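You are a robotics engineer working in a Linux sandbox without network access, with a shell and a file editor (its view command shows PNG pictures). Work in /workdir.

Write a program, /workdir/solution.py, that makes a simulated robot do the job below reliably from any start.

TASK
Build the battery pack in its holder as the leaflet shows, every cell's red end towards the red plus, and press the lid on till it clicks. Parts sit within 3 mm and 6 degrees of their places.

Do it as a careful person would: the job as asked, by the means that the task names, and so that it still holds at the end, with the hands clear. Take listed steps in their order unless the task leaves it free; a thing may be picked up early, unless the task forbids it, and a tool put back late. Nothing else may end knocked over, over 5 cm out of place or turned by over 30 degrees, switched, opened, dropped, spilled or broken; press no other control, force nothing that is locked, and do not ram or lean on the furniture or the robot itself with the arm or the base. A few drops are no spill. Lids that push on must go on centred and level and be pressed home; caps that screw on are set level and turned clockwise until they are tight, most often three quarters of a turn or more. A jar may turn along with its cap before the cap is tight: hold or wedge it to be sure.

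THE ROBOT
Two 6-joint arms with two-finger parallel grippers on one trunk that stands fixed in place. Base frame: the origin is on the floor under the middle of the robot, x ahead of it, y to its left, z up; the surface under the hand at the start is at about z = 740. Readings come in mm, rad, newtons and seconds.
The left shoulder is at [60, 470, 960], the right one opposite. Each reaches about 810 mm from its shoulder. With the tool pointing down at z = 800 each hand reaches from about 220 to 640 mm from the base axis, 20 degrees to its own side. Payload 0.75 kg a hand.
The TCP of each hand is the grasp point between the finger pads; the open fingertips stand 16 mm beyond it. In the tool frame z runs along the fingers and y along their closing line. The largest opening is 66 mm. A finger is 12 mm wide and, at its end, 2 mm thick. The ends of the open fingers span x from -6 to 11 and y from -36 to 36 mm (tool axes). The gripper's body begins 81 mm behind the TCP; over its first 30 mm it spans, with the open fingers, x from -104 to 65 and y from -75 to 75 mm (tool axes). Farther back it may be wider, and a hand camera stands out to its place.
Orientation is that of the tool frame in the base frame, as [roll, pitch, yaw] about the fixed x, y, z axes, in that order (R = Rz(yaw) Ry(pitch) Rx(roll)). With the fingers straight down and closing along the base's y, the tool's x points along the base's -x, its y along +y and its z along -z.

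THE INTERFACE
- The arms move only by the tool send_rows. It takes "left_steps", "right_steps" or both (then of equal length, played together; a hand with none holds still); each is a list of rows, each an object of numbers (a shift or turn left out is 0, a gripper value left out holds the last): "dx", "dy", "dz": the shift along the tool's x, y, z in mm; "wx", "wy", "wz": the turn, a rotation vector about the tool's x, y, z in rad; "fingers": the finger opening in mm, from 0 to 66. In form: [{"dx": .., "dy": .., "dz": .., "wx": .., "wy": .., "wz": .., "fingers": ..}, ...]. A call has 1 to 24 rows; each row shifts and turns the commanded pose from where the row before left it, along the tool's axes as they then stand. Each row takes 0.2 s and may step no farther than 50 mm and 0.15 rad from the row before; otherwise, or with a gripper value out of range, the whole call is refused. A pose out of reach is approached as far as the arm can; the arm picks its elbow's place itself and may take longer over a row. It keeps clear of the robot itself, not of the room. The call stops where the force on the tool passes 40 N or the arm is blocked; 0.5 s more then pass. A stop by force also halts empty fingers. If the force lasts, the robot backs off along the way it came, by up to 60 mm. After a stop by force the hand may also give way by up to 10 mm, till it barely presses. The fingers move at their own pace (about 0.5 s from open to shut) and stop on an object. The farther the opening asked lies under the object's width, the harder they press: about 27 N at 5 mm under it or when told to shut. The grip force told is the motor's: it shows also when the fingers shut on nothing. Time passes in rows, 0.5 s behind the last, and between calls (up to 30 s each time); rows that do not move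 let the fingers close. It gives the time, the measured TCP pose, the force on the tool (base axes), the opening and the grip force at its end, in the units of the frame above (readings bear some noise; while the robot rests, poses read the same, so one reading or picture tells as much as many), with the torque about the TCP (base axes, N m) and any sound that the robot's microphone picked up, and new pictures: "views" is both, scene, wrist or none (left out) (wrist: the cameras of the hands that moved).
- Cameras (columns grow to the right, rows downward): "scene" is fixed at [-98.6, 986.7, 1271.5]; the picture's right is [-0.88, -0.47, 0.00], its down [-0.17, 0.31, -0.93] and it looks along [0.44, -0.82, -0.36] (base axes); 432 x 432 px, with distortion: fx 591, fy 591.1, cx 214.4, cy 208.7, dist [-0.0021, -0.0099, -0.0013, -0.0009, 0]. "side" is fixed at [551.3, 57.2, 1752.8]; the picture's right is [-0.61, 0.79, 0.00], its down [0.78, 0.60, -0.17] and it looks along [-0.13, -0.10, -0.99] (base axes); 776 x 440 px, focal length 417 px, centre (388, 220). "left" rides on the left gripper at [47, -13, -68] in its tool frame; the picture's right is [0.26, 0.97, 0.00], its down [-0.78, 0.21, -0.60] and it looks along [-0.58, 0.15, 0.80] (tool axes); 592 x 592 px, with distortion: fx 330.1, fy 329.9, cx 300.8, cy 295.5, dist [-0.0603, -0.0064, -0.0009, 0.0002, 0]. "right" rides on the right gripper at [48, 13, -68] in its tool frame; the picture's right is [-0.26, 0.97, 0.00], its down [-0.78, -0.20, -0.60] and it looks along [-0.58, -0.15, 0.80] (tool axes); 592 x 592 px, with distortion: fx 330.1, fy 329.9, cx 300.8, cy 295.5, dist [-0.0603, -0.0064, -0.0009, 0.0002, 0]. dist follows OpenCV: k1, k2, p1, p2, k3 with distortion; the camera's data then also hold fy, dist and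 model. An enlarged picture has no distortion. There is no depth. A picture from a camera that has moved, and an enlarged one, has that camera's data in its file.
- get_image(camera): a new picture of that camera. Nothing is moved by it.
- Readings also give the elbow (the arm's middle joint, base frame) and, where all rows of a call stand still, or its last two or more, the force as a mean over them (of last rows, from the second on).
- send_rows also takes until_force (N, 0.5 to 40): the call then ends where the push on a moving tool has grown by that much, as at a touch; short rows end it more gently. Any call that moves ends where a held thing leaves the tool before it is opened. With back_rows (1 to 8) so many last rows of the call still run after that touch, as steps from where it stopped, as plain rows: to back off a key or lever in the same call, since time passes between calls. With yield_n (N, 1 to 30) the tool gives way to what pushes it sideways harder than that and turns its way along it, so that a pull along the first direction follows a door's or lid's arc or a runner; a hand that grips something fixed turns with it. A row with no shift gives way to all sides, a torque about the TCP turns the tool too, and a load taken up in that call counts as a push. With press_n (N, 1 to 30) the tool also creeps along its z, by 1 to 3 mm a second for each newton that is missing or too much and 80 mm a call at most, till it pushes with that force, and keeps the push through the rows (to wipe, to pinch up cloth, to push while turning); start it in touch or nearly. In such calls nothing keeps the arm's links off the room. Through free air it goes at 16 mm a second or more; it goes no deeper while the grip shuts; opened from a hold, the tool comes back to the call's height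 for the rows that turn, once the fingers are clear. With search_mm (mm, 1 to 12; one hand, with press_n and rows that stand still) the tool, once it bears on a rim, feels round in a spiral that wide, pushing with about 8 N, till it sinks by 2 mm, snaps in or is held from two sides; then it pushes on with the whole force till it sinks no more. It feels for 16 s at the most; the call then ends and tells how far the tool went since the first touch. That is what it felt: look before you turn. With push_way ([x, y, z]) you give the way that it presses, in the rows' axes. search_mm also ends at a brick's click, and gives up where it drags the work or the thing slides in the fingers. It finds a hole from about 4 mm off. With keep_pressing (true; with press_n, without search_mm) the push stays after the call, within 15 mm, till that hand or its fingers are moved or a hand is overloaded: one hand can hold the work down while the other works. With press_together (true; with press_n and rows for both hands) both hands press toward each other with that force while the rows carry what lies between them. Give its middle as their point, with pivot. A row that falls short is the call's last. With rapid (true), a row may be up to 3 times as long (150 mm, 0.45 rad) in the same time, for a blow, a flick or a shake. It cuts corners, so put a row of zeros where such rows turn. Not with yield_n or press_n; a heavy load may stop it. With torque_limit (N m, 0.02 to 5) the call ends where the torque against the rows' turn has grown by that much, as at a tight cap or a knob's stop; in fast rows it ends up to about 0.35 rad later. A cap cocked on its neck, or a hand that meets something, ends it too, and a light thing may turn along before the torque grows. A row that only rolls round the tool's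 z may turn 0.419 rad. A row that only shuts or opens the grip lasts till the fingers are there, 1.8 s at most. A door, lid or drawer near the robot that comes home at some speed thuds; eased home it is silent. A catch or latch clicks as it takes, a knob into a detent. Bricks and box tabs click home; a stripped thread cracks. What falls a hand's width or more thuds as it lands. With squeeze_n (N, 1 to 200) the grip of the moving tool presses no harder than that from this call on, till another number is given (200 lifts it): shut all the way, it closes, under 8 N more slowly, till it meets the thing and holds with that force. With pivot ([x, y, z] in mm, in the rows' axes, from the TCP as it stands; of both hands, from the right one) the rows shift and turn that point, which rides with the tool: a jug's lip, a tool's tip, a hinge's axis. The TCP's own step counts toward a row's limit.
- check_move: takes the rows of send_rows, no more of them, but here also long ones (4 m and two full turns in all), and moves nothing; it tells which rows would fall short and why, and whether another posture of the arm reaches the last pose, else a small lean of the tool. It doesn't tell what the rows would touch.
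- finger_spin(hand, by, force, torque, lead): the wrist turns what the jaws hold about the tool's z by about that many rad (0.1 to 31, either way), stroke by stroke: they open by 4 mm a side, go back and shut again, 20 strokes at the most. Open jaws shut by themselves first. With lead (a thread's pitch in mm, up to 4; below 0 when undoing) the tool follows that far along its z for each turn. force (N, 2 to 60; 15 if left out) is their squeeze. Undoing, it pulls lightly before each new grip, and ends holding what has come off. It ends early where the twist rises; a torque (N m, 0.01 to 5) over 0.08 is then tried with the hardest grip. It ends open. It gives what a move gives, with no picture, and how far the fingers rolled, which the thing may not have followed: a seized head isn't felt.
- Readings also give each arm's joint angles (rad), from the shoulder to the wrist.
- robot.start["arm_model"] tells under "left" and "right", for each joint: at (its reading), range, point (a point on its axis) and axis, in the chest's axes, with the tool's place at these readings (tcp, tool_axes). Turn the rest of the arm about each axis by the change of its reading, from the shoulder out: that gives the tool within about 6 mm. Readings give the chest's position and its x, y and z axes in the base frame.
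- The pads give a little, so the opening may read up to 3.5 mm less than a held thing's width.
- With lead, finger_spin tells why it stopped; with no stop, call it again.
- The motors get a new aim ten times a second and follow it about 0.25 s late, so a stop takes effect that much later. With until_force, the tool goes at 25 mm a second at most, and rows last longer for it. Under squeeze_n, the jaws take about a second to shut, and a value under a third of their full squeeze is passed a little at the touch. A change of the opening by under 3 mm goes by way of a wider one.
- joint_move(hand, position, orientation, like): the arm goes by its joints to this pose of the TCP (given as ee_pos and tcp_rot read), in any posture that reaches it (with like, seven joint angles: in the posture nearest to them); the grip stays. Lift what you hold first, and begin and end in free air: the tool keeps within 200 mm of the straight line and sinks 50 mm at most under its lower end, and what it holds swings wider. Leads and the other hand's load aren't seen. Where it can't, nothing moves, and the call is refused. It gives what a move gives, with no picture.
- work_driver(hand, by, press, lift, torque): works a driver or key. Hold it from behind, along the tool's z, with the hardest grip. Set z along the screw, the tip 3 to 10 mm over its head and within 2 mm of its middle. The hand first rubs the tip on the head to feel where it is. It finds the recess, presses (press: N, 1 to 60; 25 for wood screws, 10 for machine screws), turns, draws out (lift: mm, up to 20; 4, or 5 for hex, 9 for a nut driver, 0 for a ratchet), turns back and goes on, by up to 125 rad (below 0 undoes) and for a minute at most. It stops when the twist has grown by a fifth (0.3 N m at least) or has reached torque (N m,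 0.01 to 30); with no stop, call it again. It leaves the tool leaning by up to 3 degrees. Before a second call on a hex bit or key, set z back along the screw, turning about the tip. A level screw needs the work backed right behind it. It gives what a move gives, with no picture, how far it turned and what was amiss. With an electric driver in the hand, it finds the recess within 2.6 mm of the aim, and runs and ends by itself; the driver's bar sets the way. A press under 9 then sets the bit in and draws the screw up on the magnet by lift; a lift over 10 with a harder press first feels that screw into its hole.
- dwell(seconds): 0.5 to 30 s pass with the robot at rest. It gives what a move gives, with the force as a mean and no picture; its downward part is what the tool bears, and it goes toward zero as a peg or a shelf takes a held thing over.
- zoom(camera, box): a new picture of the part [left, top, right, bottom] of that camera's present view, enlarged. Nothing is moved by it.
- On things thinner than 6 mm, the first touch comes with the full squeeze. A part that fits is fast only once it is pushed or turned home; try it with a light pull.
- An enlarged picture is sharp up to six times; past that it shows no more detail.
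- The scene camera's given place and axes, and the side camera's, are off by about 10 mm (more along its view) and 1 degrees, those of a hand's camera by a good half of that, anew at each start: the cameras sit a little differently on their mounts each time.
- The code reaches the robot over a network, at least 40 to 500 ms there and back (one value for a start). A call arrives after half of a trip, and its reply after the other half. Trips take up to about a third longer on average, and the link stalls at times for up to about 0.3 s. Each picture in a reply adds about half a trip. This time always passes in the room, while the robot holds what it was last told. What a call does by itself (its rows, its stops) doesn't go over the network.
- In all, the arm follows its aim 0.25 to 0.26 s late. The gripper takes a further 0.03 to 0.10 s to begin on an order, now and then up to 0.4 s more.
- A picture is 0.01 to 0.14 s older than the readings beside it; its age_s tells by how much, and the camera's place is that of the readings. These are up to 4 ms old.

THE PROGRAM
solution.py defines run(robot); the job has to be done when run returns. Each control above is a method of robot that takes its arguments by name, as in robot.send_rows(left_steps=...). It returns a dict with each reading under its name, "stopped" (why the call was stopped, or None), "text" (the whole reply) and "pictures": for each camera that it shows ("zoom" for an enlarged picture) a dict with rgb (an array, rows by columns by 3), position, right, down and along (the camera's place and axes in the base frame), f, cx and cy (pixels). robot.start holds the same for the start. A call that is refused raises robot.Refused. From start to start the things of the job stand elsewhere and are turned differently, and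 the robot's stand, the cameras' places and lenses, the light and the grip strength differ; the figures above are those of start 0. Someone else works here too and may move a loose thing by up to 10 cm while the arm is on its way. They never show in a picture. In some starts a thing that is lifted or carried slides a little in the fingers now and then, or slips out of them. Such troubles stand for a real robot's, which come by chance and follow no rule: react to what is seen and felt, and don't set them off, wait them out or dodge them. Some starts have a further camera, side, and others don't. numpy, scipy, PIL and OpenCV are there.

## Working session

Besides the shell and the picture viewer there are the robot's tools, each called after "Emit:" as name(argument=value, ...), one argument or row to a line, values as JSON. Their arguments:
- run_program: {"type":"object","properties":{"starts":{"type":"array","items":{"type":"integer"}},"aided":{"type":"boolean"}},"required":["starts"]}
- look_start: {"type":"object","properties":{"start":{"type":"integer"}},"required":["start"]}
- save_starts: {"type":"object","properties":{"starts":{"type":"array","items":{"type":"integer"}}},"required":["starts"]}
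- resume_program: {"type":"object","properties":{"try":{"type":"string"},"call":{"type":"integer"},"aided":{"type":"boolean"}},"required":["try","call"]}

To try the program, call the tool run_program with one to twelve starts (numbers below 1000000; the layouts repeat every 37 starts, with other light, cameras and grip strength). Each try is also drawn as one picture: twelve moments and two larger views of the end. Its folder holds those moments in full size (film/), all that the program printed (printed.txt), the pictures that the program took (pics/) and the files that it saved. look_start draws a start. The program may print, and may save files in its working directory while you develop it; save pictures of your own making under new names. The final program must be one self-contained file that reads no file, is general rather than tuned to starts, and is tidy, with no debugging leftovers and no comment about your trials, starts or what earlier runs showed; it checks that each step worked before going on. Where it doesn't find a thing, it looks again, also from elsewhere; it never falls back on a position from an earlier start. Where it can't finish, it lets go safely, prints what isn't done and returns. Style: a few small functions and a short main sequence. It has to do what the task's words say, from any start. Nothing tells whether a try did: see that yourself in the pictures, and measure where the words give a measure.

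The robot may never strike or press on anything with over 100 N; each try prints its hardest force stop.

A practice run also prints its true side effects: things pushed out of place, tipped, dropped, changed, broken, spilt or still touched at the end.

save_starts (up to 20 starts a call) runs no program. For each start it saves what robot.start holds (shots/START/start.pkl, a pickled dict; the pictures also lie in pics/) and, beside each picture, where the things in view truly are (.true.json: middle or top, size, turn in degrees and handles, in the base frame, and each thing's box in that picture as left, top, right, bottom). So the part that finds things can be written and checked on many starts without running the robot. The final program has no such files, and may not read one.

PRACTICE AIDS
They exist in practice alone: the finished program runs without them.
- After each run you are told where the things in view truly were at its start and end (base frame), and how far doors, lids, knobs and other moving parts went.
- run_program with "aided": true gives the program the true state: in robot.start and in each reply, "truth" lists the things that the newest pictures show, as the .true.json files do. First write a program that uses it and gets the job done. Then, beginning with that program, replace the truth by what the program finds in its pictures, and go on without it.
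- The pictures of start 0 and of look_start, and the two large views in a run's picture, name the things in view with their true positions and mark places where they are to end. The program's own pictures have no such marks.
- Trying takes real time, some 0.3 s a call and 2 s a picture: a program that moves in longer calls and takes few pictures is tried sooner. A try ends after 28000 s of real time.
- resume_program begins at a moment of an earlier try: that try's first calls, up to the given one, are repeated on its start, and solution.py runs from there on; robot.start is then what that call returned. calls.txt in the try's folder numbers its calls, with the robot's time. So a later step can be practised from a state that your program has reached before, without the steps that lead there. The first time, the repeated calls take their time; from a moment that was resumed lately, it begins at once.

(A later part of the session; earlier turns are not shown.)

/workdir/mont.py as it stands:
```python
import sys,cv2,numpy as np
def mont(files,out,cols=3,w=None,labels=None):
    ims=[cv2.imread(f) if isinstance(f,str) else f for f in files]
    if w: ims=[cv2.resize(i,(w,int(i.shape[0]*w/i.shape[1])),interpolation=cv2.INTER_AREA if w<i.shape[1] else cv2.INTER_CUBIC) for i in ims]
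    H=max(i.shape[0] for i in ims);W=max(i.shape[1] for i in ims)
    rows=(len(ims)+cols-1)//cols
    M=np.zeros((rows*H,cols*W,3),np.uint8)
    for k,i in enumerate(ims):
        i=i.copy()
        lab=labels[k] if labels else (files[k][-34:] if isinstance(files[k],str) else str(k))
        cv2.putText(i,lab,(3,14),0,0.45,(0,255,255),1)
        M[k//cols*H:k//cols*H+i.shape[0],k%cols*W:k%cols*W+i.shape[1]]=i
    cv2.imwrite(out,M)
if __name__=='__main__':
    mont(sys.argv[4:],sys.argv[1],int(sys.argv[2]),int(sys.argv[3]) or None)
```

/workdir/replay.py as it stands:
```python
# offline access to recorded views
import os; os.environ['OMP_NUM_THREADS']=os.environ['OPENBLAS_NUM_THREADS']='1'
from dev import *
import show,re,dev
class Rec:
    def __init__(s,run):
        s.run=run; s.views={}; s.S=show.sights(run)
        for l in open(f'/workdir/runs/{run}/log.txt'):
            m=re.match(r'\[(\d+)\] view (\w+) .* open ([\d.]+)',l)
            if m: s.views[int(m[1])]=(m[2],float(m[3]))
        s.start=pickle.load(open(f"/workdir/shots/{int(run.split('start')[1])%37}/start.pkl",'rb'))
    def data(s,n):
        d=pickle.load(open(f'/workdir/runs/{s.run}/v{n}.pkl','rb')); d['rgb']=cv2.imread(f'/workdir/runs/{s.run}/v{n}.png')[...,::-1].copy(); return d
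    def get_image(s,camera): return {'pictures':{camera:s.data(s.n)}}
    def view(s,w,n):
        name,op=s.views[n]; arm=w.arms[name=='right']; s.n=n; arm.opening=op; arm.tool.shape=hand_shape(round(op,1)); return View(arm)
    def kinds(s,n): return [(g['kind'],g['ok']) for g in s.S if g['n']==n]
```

```bash
cd /workdir && cat src/g_look.py src/h_plan.py; cat devlog.py m3.py
```

```text
# ---------------------------------------------------------------- looking

REST = {"shell": 0, "lid": 0, "board": 15, "plate": 15, "cell": 15, "connector": 9, "cutout": 8.5}
SURE = {"holder": .42, "shell": .45, "lid": .6, "plate": .8, "board": .6, "cell": .55, "connector": .7, "cutout": .8}
ANYWHERE = spread_of(30, 30, 0, 0, 0, 20)


class View:
    """What a hand's camera shows while its arm stands still."""

    def __init__(self, arm):
        data = arm.robot.get_image(camera=arm.name)["pictures"][arm.name]
        arm.stands_at(read_camera(data) @ inverse(arm.mount))
        self.arm, self.world, self.camera, self.picture = arm, arm.world, arm.camera, Picture(data)
        log_view(self)  # dev

    def seen(self, place):
        return inverse(self.camera.place()) @ place

    def covers(self, thing):
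        others = [other for other in self.world.known() + [self.arm.tool] if other is not thing]
        return [(other.shape, self.seen(other.place()), 1.0) for other in others]

    def match(self, thing, slack=0.0):
        spread = self.world.errors.doubt(self.camera, thing) + slack
        return Sighting(self.picture, thing.shape, self.seen(thing.place()), spread, self.covers(thing))

    def track(self, thing, least, slack=None, margin=.05):
        """Refines the place of a thing, which may have shifted by a slack; tells if it is there."""
        best = self.match(thing)
        if slack is not None:
            shifted = self.match(thing, slack)
            if shifted.support > max(least, best.support + margin):
                log("shifted", best.support, shifted.support)  # dev
                thing.loosen(slack)
                best = shifted
        log_sight(self, thing, best, best.support > least)  # dev
        if best.support > least:
            self.world.errors.learn(self.camera, thing, best)
        return best.support > least

    def guess(self, thing, place, spread):
        """A sighting near a pose that was read off this picture, so that only the camera's slant and distance are in doubt."""
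        ray = inverse(self.seen(place))[:3, 3] / length(self.seen(place)[:3, 3])
        unseen = block_diag(np.outer(ray, ray), 1, 1, 0) @ adjoint(inverse(place)) @ self.camera.motion()
        spread = spread + unseen @ self.world.errors.spread @ unseen.T
        return Sighting(self.picture, thing.shape, self.seen(place), spread, self.covers(thing))

    def variants(self, thing, sighting):
        """Sightings of a thing turned end for end, and of a long one slid along, beside a first one."""
        shape, covers, found = thing.shape, self.covers(thing), [sighting]
        long = shape.patch[0]
        if long > 100 and sighting.support > .3:
            spread = spread_of(long / 25, 1, 1, .3, .3, 1)
            slid = [Sighting(self.picture, shape, sighting.place @ pose(x=share * long), spread, covers)
                    for share in (-.3, -.2, -.1, .1, .2, .3)]
            found = [max(found + slid, key=lambda each: each.support * min(each.amount, .8 * sighting.amount))]
        if shape.marks:
            turned = found[0].place @ pose(yaw=np.pi)
            found.append(Sighting(self.picture, shape, turned, spread_of(2, 1.5, 1, .5, .5, 1), covers))
        return found

    def candidates(self, thing, centre, reach, count, upright):
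        """Sightings of things of one kind near a point, the best first."""
        shape, found = thing.shape, []
        rough = upright + spread_of(3 + shape.patch[0] / 25, 2 + shape.patch[0] / 50, 0, 0, 0, 2 + 130 / shape.patch[0])
        for hit in patches(self.picture, self.camera.place(), shape.patch, centre, reach, self.covers(thing), count):
            hit = hit @ pose(yaw=np.pi * (np.cos(heading(hit) - heading(thing.place())) < 0))
            tries = [self.guess(thing, hit @ pose(yaw=turn), rough) for turn in (0, np.pi)[:1 + bool(shape.marks)]]
            tries += self.variants(thing, max(tries, key=lambda sighting: sighting.support))
            for sighting in tries:
                sighting.way = right_way_round(self.picture, shape, sighting.place) if shape.marks else 1
            found.append(max(tries, key=lambda sighting: sighting.support + .3 * sighting.way))
        return sorted(found, key=lambda sighting: -sighting.support)

    def moved(self, thing):
        """Whether a loose thing shows better somewhere else close by than about where it was."""
        place = thing.place()
        found = self.candidates(thing, place[:3, 3], 25, 1, spread_of(0, 0, .7, .5, .5, 0))
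        return any(length(between(self.seen(place), each.place)[:2]) > 6
                   and each.support > max(SURE[thing.kind], self.match(thing, MOVED).support + .05) for each in found)

    def find(self, kind, centre, reach=270):
        """Gives a place to each unknown thing of a kind that this picture shows."""
        wanted = [thing for thing in self.world.things if thing.kind == kind and not thing.known]
        unsure = any(thing.lost for thing in wanted) and REST[kind] == 15
        upright = spread_of(0, 0, 4 if unsure else .7, .5, .5, 0)
        middle = np.r_[centre[:2], TABLE + REST[kind] - 4 * unsure]
        for sighting in self.candidates(wanted[0], middle, reach, len(wanted) + 2, upright) if wanted else []:
            place = self.camera.place() @ sighting.place
            plain = sighting.support > SURE[kind] and sighting.way > .3
            plain = plain and self.world.vacant(place, 15 if kind == "plate" else 5)
            log_sight(self, wanted[0] if wanted else kind, sighting, plain)  # dev
            if wanted and plain:
                thing = wanted.pop(0)
                thing.put(None, pose(*place[:2, 3], middle[2], heading(place)), ANYWHERE + upright)
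                self.world.errors.learn(self.camera, thing, sighting)
                thing.known = True
                if kind in ("connector", "cutout", "cell") and not thing.lost:
                    self.world.bare.append(thing.place()[:3, 3])


VIEW_TURNS = np.array([spin(2, yaw * DEG) @ spin(0, roll * DEG) @ spin(1, pitch * DEG) @ DOWN[:3, :3]
                       for yaw in range(0, 360, 20) for roll in (-30, -15, 0, 15, 30)
                       for pitch in (-30, -15, 0, 15, 30, 45)])


def viewpoints(arm, point, distance):
    """Tool poses that have a point above the fingers in the picture, with a cost for each."""
    ray = arm.mount[:3, :3] @ (0, -.37, .93)
    tools = rigid(VIEW_TURNS, point - VIEW_TURNS @ (arm.mount[:3, 3] + distance * ray))
    cost = arm.strain(tools) + 8 * (1 + (VIEW_TURNS @ ray)[:, 2])
    cost[arm.world.headroom(carry(tools, arm.points())).min(1) < 50] = np.inf
    return tools, cost


def look_from(arm, tool):
    """The view from a pose; None where the arm does not get there."""
    try:
        arm.world.use(arm).travel(tool)
    except Setback:
        return None
    return View(arm)


def look_at(world, point, distance, arms):
    """Takes the arm that has the easiest view of a point there."""
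    choices = []
    for arm in arms:
        tools, cost = viewpoints(arm, point, distance)
        cost += .3 * length(arm.solve(tools) - arm.joints.read) + .5 * arm.parked
        choices.append((cost.min(), arm, tools[cost.argmin()]))
    cost, arm, tool = min(choices, key=lambda choice: choice[0])
    return look_from(arm, tool) if cost < np.inf else None


def meet_fingers(arm):
    """Sightings of the fingers' outlines at two openings, which tell where the camera sits; or none."""
    pictures = []
    for opening in (42, 66):
        arm.fingers(opening)
        pictures.append((View(arm).picture, arm.tool.shape))
    spread = adjoint(arm.mount) @ spread_of(2, 2, 3, .4, .4, .4) @ adjoint(arm.mount).T
    fits = []
    for shift in itertools.product(range(-9, 10, 6), range(-9, 10, 6), range(-14, 15, 7)):
        first = Sighting(*pictures[1], inverse(arm.mount @ pose(*shift)), spread, [])
        fits.append((first, Sighting(*pictures[0], first.place, spread / 50, [])))
    best = max(fits, key=lambda pair: pair[0].support + pair[1].support)
    log("fingers", [g.support for g in best], between(arm.mount, inverse(best[0].place)) / [1, 1, 1, DEG, DEG, DEG])  # dev
    return best if best[0].support + best[1].support > 1.4 else ()


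class Calibration:
    """Sightings of the fingers and of the holder, to which the arms' errors are fitted all at once."""

    def __init__(self, world):
        self.world, self.errors, self.spread, self.notes = world, world.errors, world.errors.spread.copy(), []

    def fit(self):
        """Gives how far each sighting then lies from what is believed."""
        now = [arm.joints.read for arm in self.world.arms]
        for _ in range(4):
            back = -np.concatenate([frame.strayed() for frame in self.errors.frames])
            change, spread, misses = back.copy(), self.spread.copy(), []
            for arm, arm.joints.read, thing, sighting in self.notes:
                slot = arm.tool.slot
                change[slot], spread[slot], spread[:, slot], spread[slot, slot] = back[slot], 0, 0, PLAY
                change, spread = self.errors.weigh(change, spread, arm.camera, thing, sighting)
                believed = inverse(arm.camera.place()) @ thing.place()
                misses.append(length(between(sighting.place, believed)[:3]) * (thing is self.world.holder))
            self.errors.adjust(change)
        self.errors.spread = spread
        for arm, arm.joints.read in zip(self.world.arms, now):
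            pass
        return np.array(misses)

    def add(self, arm, thing, sighting):
        """Takes a sighting in, and drops those that are faint beside it or do not fit the rest."""
        self.notes.append((arm, arm.joints.read, thing, sighting))
        best = max(note[3].support for note in self.notes if note[:3:2] == (arm, thing))
        self.notes = [note for note in self.notes if note[:3:2] != (arm, thing) or note[3].support > .77 * best]
        misses = self.fit()
        log("misses", misses)  # dev
        if self.count(arm) > 3 and misses.max() > 2:
            del self.notes[misses.argmax()]
            self.fit()

    def count(self, arm):
        return sum(note[:3:2] == (arm, self.world.holder) for note in self.notes)

    def see_holder(self, view, centre, reach):
        holder = self.world.holder
        found = [each for each in view.candidates(holder, centre, reach, 2, spread_of(0, 0, .3, .1, .1, 0))
                 if each.way > 0 or holder.known and each.place[:3, 0] @ view.seen(holder.place())[:3, 0] > .9]
        if holder.known:
            found.append(view.match(holder, spread_of(8, 8, 4, 1, 1, 1.5)))
        for sighting in sorted(found, key=lambda sighting: -sighting.support)[:1]:
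            log_sight(view, holder, sighting, sighting.support > SURE["holder"])  # dev
            if sighting.support > SURE["holder"]:
                self.add(view.arm, holder, sighting)
                holder.known = True

    def meet(self, arm):
        """Finds fingers and holder with an arm whose errors are not known yet."""
        fingers = ()
        for shift in ((0, 0), (0, 80), (0, -80), (60, 0), (-60, 0), (50, 120), (50, -120)):
            centre = self.world.holder.place()[:3, 3] + (*shift, 0)
            view = look_at(self.world, centre, 330, [arm])
            if view and not fingers:
                fingers = meet_fingers(arm)
                for sighting in fingers:
                    self.add(arm, arm.tool, sighting)
                view = View(arm)
            if view and fingers:
                self.see_holder(view, centre, 200)
            if self.count(arm):
                return
        raise Trouble("the holder was not found")

    def learn(self, arm):
        """Looks at the holder from many sides."""
        self.meet(arm)
        visited = [arm.joints.read]
        for distance in 2 * (300, 260, 230, 280, 220, 250):
            centre = self.world.holder.place()[:3, 3]
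            tools, cost = viewpoints(arm, centre, distance)
            apart = length((arm.solve(tools)[:, None] - visited) * (1, 1, 1, 1, 1.5, .5)).min(1)
            if view := look_from(arm, tools[(cost - 2.5 * apart.clip(None, .6 * len(visited))).argmin()]):
                self.see_holder(view, centre, 70)
            visited.append(arm.joints.read)
            if self.count(arm) == 7:
                return
        if self.count(arm) < 5:
            raise Trouble("the arms could not be calibrated")


SPOTS = ((-140, 0), (-30, 250), (-190, 250), (170, 240), (90, 40), (110, 380), (-110, 370), (260, 290),
         (-20, -270), (-130, -270), (60, -270), (-170, 120), (60, 150), (-170, -130))


def survey(world, kinds):
    """Looks where things were last, and then all over the table, till those of these kinds are known."""
    spots = [(*thing.place()[:2, 3], TABLE) for thing in world.things if thing.kind in kinds and thing.lost]
    usual = [world.holder.place()[:3, 3] + (*spot, 0) for spot in SPOTS]
    for spot, distance in [(np.array(spot), 260) for spot in spots] + [(spot, far) for far in (320, 250) for spot in usual]:
        missing = [kind for kind in kinds if any(thing.kind == kind and not thing.known for thing in world.things)]
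        if not missing:
            return
        view = look_at(world, spot, distance, world.arms)
        for kind in missing if view else []:
            if world.shell.known or kind == "shell":
                view.find(kind, spot)

# ---------------------------------------------------------------- planning

class Grips:
    """Ways to hold a kind of part, as tool poses in its axes with a cost for each.

    The fingers close across a width about the line y = middle, or crosswise to
    that, and reach down to one of some heights, up to a shift along the part.
    The hand may lean by the pitch of a grip, and may roll about a pivot height:
    the part then turns with the pads, and is let go at such an end pose about its seat.
    """

    def __init__(self, kind, width, lows, shift, roll, pivot, middle=0.0, crosswise=False):
        self.width, self.middle, self.spare = width, middle, 4 if kind == "cell" else 9
        self.axes = pose(y=middle, yaw=90 * DEG * crosswise)
        long, high = SHAPES[kind].high[int(crosswise)], SHAPES[kind].high[2]
        ways = []
        for face, pitch, share, low in itertools.product((0, 180), range(-49, 57, 7), np.linspace(-1, 1, 5), lows):
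            tool = pose(share * shift, 0, low + 5.1 * abs(np.sin(pitch * DEG)), pitch=pitch * DEG) @ DOWN @ pose(*-TIP)
            end = carry(inverse(tool), np.array([-long, 0, high]))
            unseen = end[0] > 47 + .05 * (end[2] + 68) or end[0] < 14
            cost = (pitch - 10) ** 2 / 800 + share ** 2 + unseen + 3 * crosswise
            ways.append((self.axes @ pose(yaw=face * DEG) @ tool, cost, high - low))
        self.poses, self.costs, overlaps = map(np.array, zip(*ways))
        shares = np.array([0, -.5, .5, -1, 1])
        rises = width / 2 * abs(np.sin(shares * roll * DEG)) * (kind != "cell")
        self.rolls = np.array([self.axes @ pose(z=pivot + rise, roll=share * roll * DEG) @ pose(z=-pivot)
                               for share, rise in zip(shares, rises)]) @ inverse(self.axes)
        self.risks = 3 * shares ** 2 + 3 * (5 + 2 * rises - overlaps[:, None]).clip(0) ** 2
        turns = (0, np.pi) if kind in ("connector", "cutout") else (0,)
        drops = (5, 7, 9) if kind == "cell" else (0,)
        rolls = list(zip(self.rolls, shares))[:1 if kind in ("shell", "lid") else None]
        ends = [(pose(z=drop, yaw=turn) @ roll, 3 * share ** 2 + .4 * (drop - drops[0]))
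                for roll, share in rolls for turn in turns for drop in drops]
        self.ends, self.end_costs = map(np.array, zip(*ends))

    def spread(self, spread):
        """A spread about the pads' plane, in the part's axes."""
        return adjoint(self.axes) @ spread @ adjoint(self.axes).T


GRIPS = {"shell": [Grips("shell", 24.5, [4.5], 20, 8, 8, middle=-LANE / 2)],
         "plate": [Grips("plate", 2, [2.3], 18, 6, -5)],
         "board": [Grips("board", 3, [1.3], 42, 8, -5)],
         "connector": [Grips("connector", 18, [2.3, -1, -4], 6, 20, -6), Grips("connector", 30, [-4], 2, 12, -6, crosswise=True)],
         "cutout": [Grips("cutout", 10, [2.3, -.7, -3.5], 2, 20, -6), Grips("cutout", 20, [-3.5], 0, 16, -6, crosswise=True)],
         "cell": [Grips("cell", 18.2, [-3.8], 16, 16, 0)],
         "lid": [Grips("lid", 13.8, [19], 50, 12, 22)]}
RELAY = 5.0
Way = collections.namedtuple("Way", "cost taking thing arm grips grip direct")


def ease(arm, places, grips, opening, ignored):
    """The cost of holding a part at each of some places with each of some grips."""
    tools = places[:, None] @ grips
    costs = arm.strain(tools) + .2 * arm.strain(raised(tools, 35))
    reached = costs < np.inf
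    points = carry(tools[reached], hand_points(opening))
    things, table = arm.world.clearance(points, ignored), arm.world.headroom(points)
    fingers = np.minimum(things, table)[:, :FINGER_POINTS]
    body = np.minimum(things - 8, table - 18)[:, FINGER_POINTS:] / 2
    gaps = np.minimum(fingers.min(1), body.min(1))
    costs[reached] += np.where(gaps > -3, 3 * (1 - gaps).clip(0) ** 2, np.inf)
    for failed in arm.failures:
        apart = length(carry(tools, BULK) - carry(failed, BULK)).max(-1)
        costs += 6 * np.exp(-(apart / 45) ** 2)
    return costs


def stopovers(world, loose):
    """Poses in front of the holder where one of some like parts can be put down, and a cost for each."""
    shape, front = loose[0].shape, world.holder.place()[0, 3]
    places = np.array([pose(front - back, y, TABLE - shape.low[2], yaw * DEG) for back in (110, 135, 160)
                       for y in range(-75, 76, 25) for yaw in range(0, 360, 20)])
    line = carry(places, np.linspace((shape.low[0], 0, 0), (shape.high[0], 0, 0), 7))
    gaps = [other.distance(line) for other in world.known() if [other] != loose]
    gaps += [length((line - stand)[..., :2]) - 45 for stand in world.stands] + [250 - (front - line[..., 0])]
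    room = np.min(gaps, (0, 2)) - shape.high[1]
    return places, ((28 - room) / 8).clip(0) ** 2


def plan(world, loose, seat, relay):
    """The best way to bring one of some like parts to a seat, and the stopovers with the cost of going on from each."""
    stops, crowding = stopovers(world, loose)
    holds, setting, resting, ways = list(itertools.product(world.arms, GRIPS[loose[0].kind])), {}, {}, []
    for arm, grips in holds:
        ending = ease(arm, seat @ grips.ends, grips.poses, grips.width + grips.spare, loose).T + grips.end_costs
        setting[arm, grips] = ending.min(1)
        resting[arm, grips] = ease(arm, stops, grips.poses, grips.width + 10, loose) + grips.costs
    onward = crowding + np.min([(resting[hold] + setting[hold]).min(1) for hold in holds], 0)
    for (arm, grips), thing in itertools.product(holds, loose):
        taking = ease(arm, thing.place() @ grips.rolls, grips.poses, grips.width + 8, [thing]).T + grips.risks
        by_table = relay + (resting[arm, grips].T + onward).min(1)
        for direct, rest in ((True, setting[arm, grips] + grips.costs), (False, by_table)):
            total = taking + rest[:, None]
            grip, roll = np.unravel_index(total.argmin(), total.shape)
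            ways.append(Way(total.min(), taking[grip, roll], thing, arm, grips, grips.rolls[roll] @ grips.poses[grip], direct))
    return min(ways, key=lambda way: way.cost), (stops, onward)

# ---------------------------------------------------------------- dev only
import pickle, time, os, traceback, sys
np.set_printoptions(precision=2, suppress=True, linewidth=200)
class Dev: things = []; calls = 0; t = 0.0; out = None; truth = {}; views = []; t0 = time.time(); base = 0
def log(*a):
    if Dev.out is None: Dev.out = open("log.txt", "a")
    print(f"[{Dev.calls}]", *[round(x, 2) if isinstance(x, float) else x for x in a], file=Dev.out, flush=True)
def fmt(P):
    r = Rotation.from_matrix(P[:3, :3]).as_euler("xyz") / DEG
    return "(%.1f %.1f %.1f | %.1f %.1f %.1f)" % (*P[:3, 3], *r)
def log_move(arm, start, goal, tag, way, moving, free, miss=""):
    r = arm.reply; I = lambda v: " ".join("%d" % round(1e3 * x) for x in v)
    log(" " + tag, arm.name[0], "t%.0f" % r["t"], "miss", I(arm.joints.read - goal), "| lag", I(arm.joints.read - arm.aim), "| F", np.round(r[arm.name + "_force"]), "step", I(goal - start), miss)
    with open("moves.pkl", "ab") as f:
        pickle.dump(dict(n=Dev.calls, arm=arm.name, tag=tag, way=way, moving=moving, free=free, start=start, goal=goal, read=arm.joints.read, aim=arm.aim, t=r["t"], F=r[arm.name + "_force"], M=r[arm.name + "_moment"], held=arm.held and arm.held.kind), f)
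def log_view(view):
    view.n = Dev.calls
    cv2.imwrite(f"v{view.n}.png", Dev.last["rgb"][..., ::-1]); pickle.dump({k: v for k, v in Dev.last.items() if k != "rgb"}, open(f"v{view.n}.pkl", "wb"))
    log("view", view.arm.name, "tool", fmt(view.arm.tool.place()), "open", view.arm.opening)
    with open("truth.pkl", "ab") as f: pickle.dump((view.n, Dev.things), f)
def log_sight(view, thing, g, ok):
    kind = thing if isinstance(thing, str) else getattr(thing, "kind", "hand")
    P = view.camera.place() @ g.place
    d = between(thing.place(), P) / [1, 1, 1, DEG, DEG, DEG] if getattr(thing, "known", kind == "hand") else ""
    log("  see" if ok else "  NOT", kind, "%.2f/%.0f" % (g.support, g.amount), "way %.1f" % getattr(g, "way", 9), fmt(P), d)
    if ok and getattr(thing, "parent", None) is view.arm.tool and view.arm.held is thing: log_truth(view, thing)
    L = []
    if hasattr(g, "strokes"):
        k = g.strokes; sh = k.slopes @ g.twist; t, w = k.pull(sh, .8)
        L = np.c_[k.middle + k.inward * sh[:, None], k.span, w].astype("f2")
    with open("sights.pkl", "ab") as f:
        pickle.dump(dict(n=view.n, arm=view.arm.name, kind=kind, ok=ok, lines=L, place=g.place, args=getattr(g, "args", None), camera=view.camera.place(), tool=view.seen(view.arm.tool.place()), opening=view.arm.opening, read=view.arm.joints.read), f)
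NAMES = dict(shell="shell", plate="plate", board="board", connector="connector", cutout="cutout", cell="cell", lid="lid")
def true_of(thing):
    c = carry(thing.place(), np.array([0, 3.3, 6.3]) * (thing.kind == "shell") + (0, 0, 13.7 * (thing.kind == "lid")))
    T = [t for t in Dev.things if NAMES[thing.kind] in t["name"].split() and "centre" in t and length(t["centre"] - c) < 20]
    if T:
        t = min(T, key=lambda t: length(t["centre"] - c)); return t["centre"] - c, t
def log_truth(view, thing):
    a = true_of(thing); b = true_of(view.world.shell)
    if a: log("  TRUE", thing.kind, "off", thing.place()[:3, :3].T @ a[0], "rel", thing.place()[:3, :3].T @ (a[0] - b[0]) if b else "-", "tilt", a[1].get("tilt"), "mine %.1f" % (np.arccos(min(1, thing.place()[2, 2])) / DEG), "yaw %.1f" % ((a[1]["yaw"] - heading(thing.place()) / DEG + 45) % 90 - 45))
_init = Sighting.__init__
def _sighting(self, picture, shape, place, spread, covers):
    names = {id(s): k for k, s in SHAPES.items()}
    self.args = (place, spread, [(names.get(id(s), "hand"), p.astype("f4"), m) for s, p, m in covers])
    _init(self, picture, shape, place, spread, covers)
Sighting.__init__ = _sighting
class Spy:
    def __init__(s, robot): s.__dict__.update(robot=robot, start=robot.start, Refused=robot.Refused)
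    def __getattr__(s, name):
        def call(**kw):
            r = getattr(s.robot, name)(**kw); Dev.calls += 1
            if name == "get_image": Dev.last = r["pictures"][kw["camera"]]
            extra = [l for l in r["text"].split("\n") if l and not l.startswith(("t:", "left_", "right_", "chest", "left joints", "right joints", "truth"))]
            if name == "send_rows" and ("press_n" in kw or r["stopped"]): extra = extra or ["-"]
            if extra and name != "get_image": log("TEXT", extra)
            if name == "get_image": Dev.things = r.get("truth", []) if isinstance(r.get("truth"), list) else r.get("truth", {}).get("things", [])
            return r
        return call
def checkpoint(world, tag):
    robots = [a.robot for a in world.arms]
    state = dict(spread=world.errors.spread, frames=[], arms=[], tag=tag, world={k: v for k, v in world.__dict__.items() if k not in ("errors", "things", "holder", "shell", "lid", "arms", "busy")})
    F = world.errors.frames
    for f in F:
        state["frames"].append({k: (F.index(v) if k == "parent" and v else v) for k, v in f.__dict__.items() if k not in ("errors", "shape", "slot")})
    for a in world.arms:
        state["arms"].append(dict(aim=a.aim, parked=a.parked, mount=a.mount, held=F.index(a.held) if a.held else None, failures=[]))
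    pickle.dump(state, open(f"ck{Dev.calls}.pkl", "wb")); log("CHECKPOINT", tag, "real", round(time.time() - Dev.t0), "cpu", round(time.process_time()))
def restore(robot, path):
    state = pickle.load(open(path, "rb")) if isinstance(path, str) else path
    for n in SIDES:
        if n not in robot.start["pictures"]: robot.start["pictures"][n] = dict(position=np.zeros(3), right=[1, 0, 0], down=[0, 1, 0], along=[0, 0, 1])
    world = World(robot); F = world.errors.frames; world.errors.spread = state["spread"]; world.__dict__.update(state["world"])
    for f, d in zip(F, state["frames"]):
        f.__dict__.update(d); f.parent = None if d["parent"] is None else F[d["parent"]]
    for a, d in zip(world.arms, state["arms"]):
        a.__dict__.update(d); a.held = None if d["held"] is None else F[d["held"]]
    return world
def report(world):
    for a in world.arms: log(a.name, "offset", (1e3 * a.joints.offset).round(), "sd", (1e3 * np.sqrt(np.diag(world.errors.spread)[a.joints.slot])).round(1), "mount", between(a.mount, a.camera.local) / [1, 1, 1, DEG, DEG, DEG], "sd", np.sqrt(np.diag(world.errors.spread)[a.camera.slot]) / [1, 1, 1, DEG, DEG, DEG])
    for t in world.things: log(t.kind, t.known, t.seated, fmt(t.place()), fmt(inverse(world.shell.place()) @ t.place()) if t.seated else "")
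def run(robot):
    robot = Spy(robot); done = 0
    try:
        if RESUME:
            world = restore(robot, RESUME); done = sum(t.seated for t in world.things); Dev.calls = int(RESUME.split("ck")[-1][:-4])
        else:
            world = World(robot)
            calibration = Calibration(world)
            for arm in world.arms: calibration.learn(arm)
            survey(world, REST)
            checkpoint(world, "surveyed"); report(world)
        for k, (kind, base, local) in enumerate(seats(world)):
            if done <= k < UPTO:
                install(world, kind, base, local)
                checkpoint(world, kind)
    except Exception: print(traceback.format_exc()[-300:]); log(traceback.format_exc())
    try: finish(world)
    except Exception: log(traceback.format_exc())
    report(world); print("seated", sum(t.seated for t in world.things), "calls", Dev.calls)
```

```bash
cd /workdir && cat src/e_kin.py; cat st.py lg.sh; python st.py 022 400; ls runs | tail -15
```

```text
# ---------------------------------------------------------------- the arms' build

SIDES = {"left": -1, "right": 1}
UPPER, FORE, HAND = np.array([59.5, 0, 300]), 300.0, 199.7
LOWEST = np.array([-1.6, -1.6, .56, -2.7, .25, -2.95])
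HIGHEST = np.array([1.22, 1.18, 2.8, 2.7, 2.1, 2.95])


def shoulder(side):
    return np.array([60, -470.0 * side, 960])


def chain(side, joints):
    """The tool's pose, and each joint's twist in base axes."""
    turn, place, twists = np.eye(3), shoulder(side), []
    links = (0 * UPPER, UPPER, (0, 0, FORE), 0 * UPPER, 0 * UPPER, (0, 0, HAND))
    for angle, axis, link in zip(joints, (2, 1, 1, 2, 1, 2), links):
        sense = side if axis == 2 else 1
        twists.append((place, sense * turn[:, axis]))
        turn = turn @ spin(axis, sense * angle)
        place = place + turn @ link
    points, axes = np.array(twists).transpose(1, 0, 2)
    return rigid(turn, place), np.c_[np.cross(points, axes), axes].T


def joints_for(side, tools):
    """Joint angles, elbow up, for tool poses; the elbow is past its limit where they are too far."""
    wrist = tools[..., :3, 3] - HAND * tools[..., :3, 2] - shoulder(side)
    upper, kink = length(UPPER), np.arctan2(UPPER[0], UPPER[2])
    bend = np.arccos(np.clip((length(wrist) ** 2 - upper ** 2 - FORE ** 2) / (2 * upper * FORE), -1, .96))
    swing = np.arctan2(wrist[..., 1], wrist[..., 0])
    lift = (np.arctan2(length(wrist[..., :2]), wrist[..., 2]) - kink
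            - np.arctan2(FORE * np.sin(bend), upper + FORE * np.cos(bend)))
    rest = np.swapaxes(spin(2, swing) @ spin(1, lift + bend + kink), -1, -2) @ tools[..., :3, :3]
    return np.stack([side * swing, lift, bend + kink,
                     side * np.arctan2(rest[..., 1, 2], rest[..., 0, 2]),
                     np.arccos(np.clip(rest[..., 2, 2], -1, 1)),
                     side * np.arctan2(rest[..., 2, 1], -rest[..., 2, 0])], -1)


def read_tool(reply, name):
    return rigid(Rotation.from_euler("xyz", reply[name + "_tcp_rot"]).as_matrix(), reply[name + "_ee_pos"])


def read_camera(data):
    axes = Rotation.from_matrix(np.array([data["right"], data["down"], data["along"]]).T)
    return rigid(axes.as_matrix(), data["position"])


class Joints(Frame):
    """The chain of an arm on its stand; its six errors are the offsets of the joint readings."""

    def __init__(self, errors, side, tool):
        foot = adjoint(pose(*shoulder(side)))
        stand = Frame(errors, spread=foot @ spread_of(1.5, 1.5, 1.5, .2, .55, 0) @ foot.T)
        super().__init__(errors, stand, spread=.04 ** 2 * np.eye(6))
        self.side, self.read, self.offset = side, joints_for(side, tool), np.zeros(6)

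    def adjust(self, twist):
        self.offset = self.offset + twist

    def strayed(self):
        return self.offset

    def place_at(self, read):
        return self.parent.place() @ chain(self.side, read + self.offset)[0]

    def reading_for(self, places):
        return joints_for(self.side, inverse(self.parent.place()) @ places) - self.offset

    def place(self):
        return self.place_at(self.read)

    def motion(self):
        motion = self.parent.motion()
        motion[:, self.slot] = adjoint(self.parent.place()) @ chain(self.side, self.read + self.offset)[1]
        return motion
# st.py RUN : one line of steps per start
import sys,glob,re
for d in sorted(glob.glob(f'runs/{sys.argv[1]}_start*'),key=lambda d:int(d.split('start')[1])):
    out=[]
    for l in open(d+'/log.txt'):
        w=l.split()
        if len(w)<2 or not l.startswith('['):
            if 'Trouble:' in l or 'Error' in l: out.append(' !'+l.strip()[-60:])
            continue
        if w[1]=='PLAN': out.append(f" {w[0]}{w[2][:4]}{w[4][0].upper()}{'' if w[-1]=='True' else '>'}:")
        elif w[1]=='above': out.append('a')
        elif w[1]=='down':
            v=[float(x) for x in re.findall(r'-?[\d.]+(?:e-?\d+)?',l.split(']',1)[1])]; out[-1]='+' if -v[3]>v[0]/2 else 'x'
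        elif w[1]=='LOST': out.append('L')
        elif w[1]=='HOOK': out.append('H')
        elif w[1]=='table': out.append('t')
        elif w[1]=='SETBACK': out.append('S')
        elif w[1]=='TEXT' and 'stopped in' in l: out.append('F')
        elif w[1]=='TEXT' and 'reach' in l: out.append('r')
        elif w[1]=='TEXT' and 'heard' in l: out.append('('+re.search(r"heard: ([^']*)",l)[1]+')')
    print(d.split('_')[-1],re.sub(r'(.)\1{3,}',lambda m:f'{m[1]}*{len(m[0])}',''.join(out))[:int(sys.argv[2]) if len(sys.argv)>2 else 900])
#!/bin/bash
# lg.sh run from to [pattern] : short log
awk -F'[][]' -v a=$2 -v b=$3 '$2>=a && $2<=b' /workdir/runs/$1/log.txt | grep -E "${4:-.}" | grep -vE "${5:-zzzz}" | sed 's/way 9.0 //; s/  */ /g' | cut -c1-${W:-150}
start39  [73]shelL:xxaax+ [146]platL:+ [177]platL:a+ [218]platL:+ [248]platL>:t [275]platR:axa+ [344]boarL:x+ [388]connL:aaxxaxt [471]connR:+ [501]cutoL>:t [531]cutoR:aaxax+ [613]cellR>:t [643]cellL:x+ [692]cellR>:t [721]cellL:+ [753]cellR:a+ [794]cellR>:t [818]cellL:+ [851]cellL:LS [933]cellR>:t [1023]cellL:x*6t [1175]cellL:x*6t !<run_path>.Trouble: a cell could not be put in
start40  [79]shelR:+ [112]platL:+ [155]platL>:t [179]platR:+ [212]platL>:t [241]platR:+ [281]platL>:t [309]platR:+ [343]boarL:+ [375]connL>:t [399]connR:+ [431]cutoR:+ [464]cutoR:LS !<run_path>.Trouble: no cutout was found
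start42  [77]shelL:axxxa+ [170]platL:+ [199]platL:aa+ [246]platL:x+ [281]platL>:t [306]platR:xaxxx+ [401]boarL:+ [434]connL>:t [461]connR:x+ [501]cutoL>:t [534]cutoR:axaaxxt [638]cutoR:x*6t [728]cutoR:axaaxxt [810]cutoR:xxaxaat [892]cutoR:xa+ [940]cellR>:t [968]cellL:+ [1000]cellR>:t [1029]cellL:aaa+ [1094]cellR:+ [1127]cellR>:t [1154]cellL:+ [1184]cellR>:t [1213]cellL:+ [1245]cellR:+ [1275]cellR>:t [1298
start44  [72]shelL:+ [103]platL:+ [138]platL:+ [166]platL:+ [195]platL>:t [220]platR:a+ [264]boarL:+ [295]connL:a+ [332]connR:ax+ [379]cutoR:LS [394]cutoL:xax+ [446]cellR>:t [475]cellL:+ [507]cellR:a+ [544]cellR:x+ [582]cellR>:t [606]cellL:+ [642]cellL:FS [659]cellL:S [681]cellL:S [704]cellL:S !<run_path>.Trouble: a cell could not be put in
start46  [76]shelR:+ [107]platL:aaax+ [182]platL:x*6t [285]platR:xxaxxxt [376]platR:+ [407]platL>:t [434]platR:a+ [479]platL>:t [507]platR:xxaxx+ [589]boarL:+ [625]connL>:t [649]connR:+ [682]cutoL>:t [707]cutoR:+ [740]cellR:x+ [785]cellR:+ [817]cellR:+ [848]cellR:xx+ [891]cellR:+ [920]cellR:xx+ [969]cellR:+ [1003]cellR:+ [1032]cellR:+ [1062]lidL>:t [1089]lidR:xx+(snap)
start49  [75]shelL:+ [107]platL:+ [138]platL:+ [167]platL:+ [199]platL>:t [225]platR:+ [259]boarL:x+ [303]connL:+ [331]cutoL:a+ [375]cellL:+ [403]cellR:+ [437]cellR:+ [468]cellR:+ [496]cellR:+ [526]cellR:+ [553]cellR:+ [587]cellR:+ [617]cellR:+ [645]lidL:xxxax+(snap)
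start51  [75]shelL:a+ [118]platL:+ [149]platL:+ [180]platL:+ [211]platL:aax*4t [296]platL:xxxaaxt [389]platL:aa+ [439]boarL:+ [470]connL:+ [502]cutoL>:LS [514]cutoL:+ [546]cellL:+ [573]cellR>:t [605]cellL:+ [640]cellR>:t [668]cellL:+ [700]cellR>:t [726]cellL:+ [758]cellL:S [778]cellL:S [793]cellL:S [816]cellL:S !<run_path>.Trouble: a cell could not be put in
start56  [119]shelL:+ [214]platL:+ [310]platL:+ [406]platL:+ !<run_path>.Trouble: no plate was found
start59  [76]shelR:+ [106]platL:ax+ [158]platL:+ [187]platL:+ [214]platL>:t [241]platR:+ [276]boarL:axa+ [338]connL>:t [364]connR:+ [401]cutoL>:t [427]cutoR:LS [437]cutoR:x+axaat [543]cutoR:a+ [581]cellR:+ [618]cellR:a+ [654]cellR:xxx+ [717]cellR:LSF [734]cellR:+ [764]cellR:x+ [806]cellR:S [823]cellR:S [844]cellR:S [868]cellL:S [892]cellL:S !<run_path>.Trouble: a cell could not be put in
start62  [88]shelR:+ [115]platL:axx+ [178]platL:+ [209]platL>:t [232]platR:+ [266]platL>:t [292]platR:+ [326]boarL:+ [360]connR:+ [391]cutoL>:t [421]cutoR:+ [453]cellR:+ [483]cellR:+ [514]cellR:+ [543]cellR:x+ [579]cellR:+ [611]cellR:x*5+ [685]cellR:a+ [720]cellR:x+ [760]cellR:x*5+ [834]lidL:HS [858]lidL:HLS [866]lidL:HL [884]lidL:HL [899]lidL>:t [925]lidR:+(snap)
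start67  [77]shelL:+ [113]platL:+ [140]platL:+ [173]platL:xx+ [228]platL>:t [254]platR:xax*4t [348]platR:a+ [386]boarL:xx+ [437]connL:ax+ [478]cutoL:+ [510]cellL:+ [540]cellR:a+ [579]cellR:x+ [618]cellR:+ [651]cellR:+ [680]cellR:+ [712]cellL:+ [743]cellR:a+ [785]cellR:axxx+ [857]lidL:x+(snap)
start69  [78]shelR:x+ [125]platL:xaxxaxt [206]platL:a+ [244]platL>:t [270]platR:a+ [315]platL>:t [344]platR:xaxxaxt [437]platR:+ [467]platL>:t [497]platR:+ [533]boarL:+ [564]connR:x*4axt [659]connR:+ [689]cutoR:x+ [727]cellR:+ [761]cellR:x+ [806]cellR:+ [842]cellR:xa+ [884]cellR:S [899]cellR:S [922]cellL:S [946]cellR:S [972]cellL:S !<run_path>.Trouble: a cell could not be put in
021_start25
021_start32
021_start6
022_start39
022_start40
022_start42
022_start44
022_start46
022_start49
022_start51
022_start56
022_start59
022_start62
022_start67
022_start69
```

```bash
cd /workdir && W=170 ./lg.sh 022_start44 640 730 "PLAN|see cell|NOT|reach|grasp|SETB|TEXT|view"; echo; W=170 ./lg.sh 022_start51 756 840 "PLAN|see cell|NOT|reach|grasp|SETB|TEXT|view"
```

```text
[642] view left tool (496.9 112.6 817.0 | -179.6 -21.1 -91.0) open 65.9
[642] NOT connector 0.00/0 (539.5 -14.0 760.3 | -0.2 0.3 -90.6) [ 0. 0. -0. -0. 0. 0.]
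[642] NOT cutout 0.00/0 (539.7 -56.0 760.1 | -4.8 3.0 88.3) [-0. 0. -0. -0. 0. -0.]
[642] NOT plate 0.00/0 (494.2 -70.5 759.9 | 2.9 0.4 -1.0) [ 0. -0. -0. 0. -0. -0.]
[642] NOT plate 0.00/0 (495.1 -1.5 759.9 | 0.6 0.1 -0.9) [-0. -0. -0. 0. 0. 0.]
[642] see cell 0.73/13 (518.1 31.7 761.1 | -0.3 2.3 -91.0) [-0.01 0.1 0.17 -0.44 0.24 -0.03]
[642] NOT cell 0.00/0 (516.9 -36.9 760.7 | 0.1 1.0 -90.9) [ 0. 0. -0. -0. -0. 0.]
[642] see cell 0.58/30 (519.2 102.6 761.0 | 1.6 1.0 -90.6) [ 0.14 0.51 0.01 -0.03 0.05 -0.15]
[642] see cell 0.78/36 (497.5 103.2 762.7 | 0.5 1.7 -90.7) [-0.74 0.58 2.62 0.53 1.74 0.09]
[642] PLAN cell 37.68 left at (497.5 103.2 762.6 | 1.4 1.5 -90.7) grip (-15.1 -3.4 11.7 | -16.5 13.4 176.1) direct True
[645] view left tool (494.8 119.4 808.0 | -162.3 -11.5 -94.6) open 65.9
[645] see cell 0.77/39 (497.0 103.0 762.8 | 0.7 1.6 -90.4) [ 0.22 -0.43 0.2 -0.8 0.11 0.26]
[656] TEXT ['stops so far: 1, the hardest at 40 N', 'stopped in row 1 (left hand): the force on the tool passed its limit at 40 N (the readings are from after the stop); 
[656] reach [ 0.42 -2.04 3.87]
[656] SETBACK the fingers did not get down
[657] TEXT ['stops so far: 1, the hardest at 40 N']
[658] TEXT ['stops so far: 1, the hardest at 40 N']
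[659] TEXT ['stops so far: 1, the hardest at 40 N']
[659] PLAN cell 32.37 left at (497.1 103.0 762.8 | 0.1 1.5 -90.4) grip (-14.7 -3.6 12.6 | 16.1 -6.7 -1.9) direct True
[660] TEXT ['stops so far: 1, the hardest at 40 N']
[661] TEXT ['stops so far: 1, the hardest at 40 N']
[662] TEXT ['stops so far: 1, the hardest at 40 N']
[663] view left tool (493.0 118.6 811.4 | 164.0 5.3 87.9) open 65.9
[663] see cell 0.77/19 (496.1 103.5 762.2 | 0.1 1.3 -90.2) [-0.43 -1.02 -0.52 -0.02 -0.15 0.25]
[664] TEXT ['stops so far: 1, the hardest at 40 N']
[665] TEXT ['stops so far: 1, the hardest at 40 N']
[666] TEXT ['stops so far: 1, the hardest at 40 N']
[667] TEXT ['stops so far: 1, the hardest at 40 N']
[668] TEXT ['stops so far: 1, the hardest at 40 N']
[669] TEXT ['stops so far: 1, the hardest at 40 N']
[670] TEXT ['stops so far: 1, the hardest at 40 N']
[671] TEXT ['stops so far: 1, the hardest at 40 N']
[672] TEXT ['stops so far: 1, the hardest at 40 N']
[673] TEXT ['stops so far: 1, the hardest at 40 N']
[674] TEXT ['stops so far: 1, the hardest at 40 N']
[675] TEXT ['stops so far: 1, the hardest at 40 N']
[676] TEXT ['stops so far: 1, the hardest at 40 N']
[676] reach [ 0.03 -1.36 1.75]
[677] TEXT ['stops so far: 1, the hardest at 40 N']
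[678] TEXT ['stops so far: 1, the hardest at 40 N']
[678] SETBACK the fingers closed on more than the cell
[679] TEXT ['stops so far: 1, the hardest at 40 N']
[680] TEXT ['stops so far: 1, the hardest at 40 N']
[681] TEXT ['stops so far: 1, the hardest at 40 N']
[681] PLAN cell 22.77 left at (496.3 103.4 762.4 | -0.2 1.3 -90.2) grip (-27.9 -2.8 9.9 | -19.3 33.5 169.1) direct True
[682] TEXT ['stops so far: 1, the hardest at 40 N']
[683] TEXT ['stops so far: 1, the hardest at 40 N']
[684] TEXT ['stops so far: 1, the hardest at 40 N']
[685] view left tool (493.1 135.0 802.4 | -161.9 -31.7 -100.6) open 65.9
[685] see cell 0.78/36 (497.0 103.4 763.1 | -0.7 1.3 -90.6) [-0.03 0.78 0.71 -0.45 -0.04 -0.45]
[686] TEXT ['stops so far: 1, the hardest at 40 N']
[687] TEXT ['stops so far: 1, the hardest at 40 N']
[688] TEXT ['stops so far: 1, the hardest at 40 N']
[689] TEXT ['stops so far: 1, the hardest at 40 N']
[690] TEXT ['stops so far: 1, the hardest at 40 N']
[691] TEXT ['stops so far: 1, the hardest at 40 N']
[692] TEXT ['stops so far: 1, the hardest at 40 N']
[693] TEXT ['stops so far: 1, the hardest at 40 N']
[694] TEXT ['stops so far: 1, the hardest at 40 N']
[695] TEXT ['stops so far: 1, the hardest at 40 N']
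[696] TEXT ['stops so far: 1, the hardest at 40 N']
[697] TEXT ['stops so far: 1, the hardest at 40 N']
[698] TEXT ['stops so far: 1, the hardest at 40 N']
[699] TEXT ['stops so far: 1, the hardest at 40 N']
[700] TEXT ['stops so far: 1, the hardest at 40 N']
[701] TEXT ['stops so far: 1, the hardest at 40 N']
[701] reach [-0.93 0.8 6.83]
[701] SETBACK the fingers did not get down
[702] TEXT ['stops so far: 1, the hardest at 40 N']
[703] TEXT ['stops so far: 1, the hardest at 40 N']
[704] TEXT ['stops so far: 1, the hardest at 40 N']
[704] PLAN cell 32.91 left at (496.9 103.4 762.9 | -0.9 1.2 -90.6) grip (-1.3 -3.6 12.6 | -16.1 -6.7 -178.1) direct True
[705] TEXT ['stops so far: 1, the hardest at 40 N']
[706] TEXT ['stops so far: 1, the hardest at 40 N']
[707] view left tool (492.9 108.6 805.1 | -164.9 8.9 -88.7) open 65.9
[707] see cell 0.70/35 (495.5 101.7 763.0 | -1.7 1.4 -90.7) [ 1.77 -1.34 0.12 -0.77 0.11 -0.13]
[708] TEXT ['stops so far: 1, the hardest at 40 N']
[709] TEXT ['stops so far: 1, the hardest at 40 N']
[710] TEXT ['stops so far: 1, the hardest at 40 N']
[711] TEXT ['stops so far: 1, the hardest at 40 N']
[712] TEXT ['stops so far: 1, the hardest at 40 N']
[713] TEXT ['stops so far: 1, the hardest at 40 N']
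[714] TEXT ['stops so far: 1, the hardest at 40 N']
[715] TEXT ['stops so far: 1, the hardest at 40 N']
[716] TEXT ['stops so far: 1, the hardest at 40 N']
[716] reach [-2.18 -0. -1.61]
[717] TEXT ['stops so far: 1, the hardest at 40 N']
[718] TEXT ['stops so far: 1, the hardest at 40 N']
[718] SETBACK the fingers closed on more than the cell
[719] TEXT ['stops so far: 1, the hardest at 40 N']
[720] TEXT ['stops so far: 1, the hardest at 40 N']
[721] TEXT ['stops so far: 1, the hardest at 40 N']
[722] TEXT ['stops so far: 1, the hardest at 40 N']
[723] TEXT ['stops so far: 1, the hardest at 40 N']

[758] view left tool (542.3 178.3 821.2 | 179.7 -21.9 -89.0) open 65.8
[758] NOT connector 0.00/0 (587.7 52.2 760.5 | 0.2 0.1 -89.6) [ 0. 0. -0. 0. -0. 0.]
[758] NOT cutout 0.00/0 (588.7 10.2 760.4 | 2.5 -2.7 -89.9) [ 0. 0. -0. 0. 0. -0.]
[758] NOT plate 0.00/0 (542.6 63.5 760.2 | -0.4 0.1 0.5) [-0. -0. -0. -0. 0. -0.]
[758] NOT plate 0.00/0 (543.3 -5.0 760.4 | 2.4 0.4 0.4) [ 0. -0. -0. 0. -0. 0.]
[758] see cell 0.79/9 (565.3 98.0 760.7 | -1.0 0.5 -89.5) [ 0. -0.04 -0. -0.01 -0.01 0.01]
[758] see cell 0.83/21 (564.8 167.6 760.7 | -1.0 0.5 -89.6) [-0.1 0.08 0.02 0.1 0.08 0.02]
[758] NOT cell 0.00/0 (566.0 29.5 760.1 | -0.2 0.2 -89.4) [ 0. 0. -0. 0. 0. 0.]
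[758] see cell 0.74/37 (542.9 168.0 762.8 | 0.2 1.7 -89.6) [-0.26 0.72 2.61 0.35 1.72 -0.16]
[758] PLAN cell 29.85 left at (542.9 167.9 762.7 | 0.5 1.4 -89.6) grip (-15.1 -3.4 11.7 | -16.5 13.4 176.1) direct True
[761] view left tool (537.4 184.6 807.5 | -163.5 -12.1 -93.7) open 65.8
[761] see cell 0.75/42 (542.6 167.7 762.7 | -0.2 1.6 -89.3) [ 0.26 -0.35 -0.02 -0.67 0.14 0.31]
[773] reach [ 0.21 -1.04 1.29]
[775] SETBACK the fingers closed on more than the cell
[778] PLAN cell 25.7 left at (542.6 167.7 762.7 | -0.5 1.5 -89.3) grip (-14.7 -3.6 12.6 | 16.1 -6.7 -1.9) direct True
[782] view left tool (535.6 183.3 804.3 | 164.8 5.2 89.2) open 66.0
[782] see cell 0.79/19 (541.5 167.8 762.3 | -0.5 1.3 -89.0) [-0.11 -1.12 -0.46 -0.03 -0.25 0.33]
[788] reach [-0.59 -1.49 -1.34]
[790] SETBACK the fingers closed on more than the cell
[793] PLAN cell 16.77 left at (541.7 167.8 762.4 | -0.5 1.2 -89.0) grip (-27.9 -2.8 9.9 | -19.3 33.5 169.1) direct True
[797] view left tool (538.0 198.4 804.8 | -162.1 -32.4 -99.3) open 65.5
[797] see cell 0.80/36 (542.7 168.7 762.4 | -0.7 1.3 -89.3) [-0.85 1.07 0.04 -0.2 0.02 -0.31]
[813] reach [-0.87 2.02 7.09]
[813] SETBACK the fingers did not get down
[816] PLAN cell 32.35 left at (542.5 168.6 762.4 | -1.5 1.2 -89.3) grip (-18.7 -3.9 13.6 | 17.1 -20.2 -6.0) direct True
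[820] view left tool (531.9 187.4 804.5 | 165.5 18.6 84.8) open 65.5
[820] see cell 0.76/18 (540.2 168.1 762.0 | -1.9 1.0 -89.1) [ 0.44 -2.29 -0.48 -0.41 -0.21 0.17]
[825] reach [-1.02 -0.59 -0.7 ]
[827] SETBACK the fingers closed on more than the cell
```

```bash
cd /workdir && cat show.py z.py; ls runs/022_start44 | grep -v "^v" | head -50
```

```text
# show.py run n[:kind] ... -> overlays
import sys,pickle,glob,json,cv2,numpy as np
from mont import mont
def sights(run):
    S=[];f=open(f'/workdir/runs/{run}/sights.pkl','rb')
    while True:
        try:S.append(pickle.load(f))
        except EOFError:return S
def picfile(run,n,arm=None): return f'/workdir/runs/{run}/v{n}.png'
def overlay(run,S,n,kinds=None,s=2,gain=1.3,pad=30,lines=True,allof=False):
    G=[g for g in S if g['n']==n];im=cv2.imread(picfile(run,n))
    im=cv2.resize(np.clip(im*float(gain),0,255).astype('u1'),None,fx=s,fy=s,interpolation=cv2.INTER_CUBIC);B=[]
    for g in G:
        if kinds and g['kind'] not in kinds: continue
        if not kinds and not g['ok'] and not allof: continue
        for x,y,a,b,w in np.array(g['lines'],float):
            p,q=[((np.array([x+e*a,y+e*b])+.5)*s-.5)*8 for e in(-.3,.3)];B.append(p/8)
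            if lines: cv2.line(im,tuple(int(v) for v in p),tuple(int(v) for v in q),(0,255,0) if w>.5 else (0,255,255) if w>.2 else (0,0,255),1,cv2.LINE_AA,3)
    if kinds and B:
        lo=np.maximum(np.min(B,0)-pad*s,0).astype(int);hi=(np.max(B,0)+pad*s).astype(int);im=im[lo[1]:hi[1],lo[0]:hi[0]]
    return im
if __name__=='__main__':
    A=[];Lb=[];run=None;opt=dict(s=1.,gain=1.3,pad=30,cols=3,w=0,lines=1)
    for a in sys.argv[1:]:
        if '=' in a: k,v=a.split('=');opt[k]=float(v);continue
        if 'start' in a: run=a;S=sights(run);continue
        n,*k=a.split(':');n=min((int(f.split('/v')[-1][:-4]) for f in glob.glob(f'/workdir/runs/{run}/v*.png')),key=lambda v:abs(v-int(n)));a=':'.join([str(n)]+k);A.append(overlay(run,S,int(n),k,opt['s'],opt['gain'],opt['pad'],opt['lines'],True));Lb.append(run+' '+a)
    mont(A,'/workdir/tmp/m.png',min(len(A),int(opt['cols'])),int(opt['w']) or None,Lb)
# z.py run n:kind ... : zoom on the ends of a part, found (green) and expected (magenta)
from replay import *
A=[];Lb=[];R=55;K=4
for a in sys.argv[1:]:
    if 'start' in a: r=Rec(a); continue
    n,kind=a.split(':'); n=min(r.views,key=lambda v:abs(v-int(n))); pic=Picture(r.data(n)); G=[g for g in r.S if g['n']==n and g['kind']==kind]
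    g=min(G,key=lambda g:length(g['place'][:3,3]+g['tool'][:3,3]*-1)); sh=SHAPES[kind]
    for end in (-1,1):
        c=pic.pixels(carry(g['place'],sh.high*(end,0,1)))
        if not pic.shows(c): continue
        M=np.array([[K,0,K*(R-c[0])],[0,K,K*(R-c[1])]]); im=cv2.warpAffine(r.data(n)['rgb'][...,::-1].copy(),M,(2*R*K,2*R*K),flags=cv2.INTER_CUBIC)
        for P,col in ((g['args'][0],(255,0,255)),(g['place'],(0,255,0))):
            px=(pic.pixels(carry(P,sh.corners))@M[:,:2].T+M[:,2])
            for i in range(8): cv2.circle(im,tuple(int(v) for v in px[i]),3 if i>3 else 1,col,-1)
        A.append(im);Lb.append(f'{r.run[4:]} {n} {end}')
mont(A,'tmp/m.png',4,None,Lb)
calls.txt
ck103.pkl
ck138.pkl
ck166.pkl
ck195.pkl
ck264.pkl
ck295.pkl
ck379.pkl
ck446.pkl
ck507.pkl
ck544.pkl
ck582.pkl
ck72.pkl
film
film.png
log.txt
moves.pkl
pics
printed.txt
sights.pkl
solution.py
truth.pkl
```

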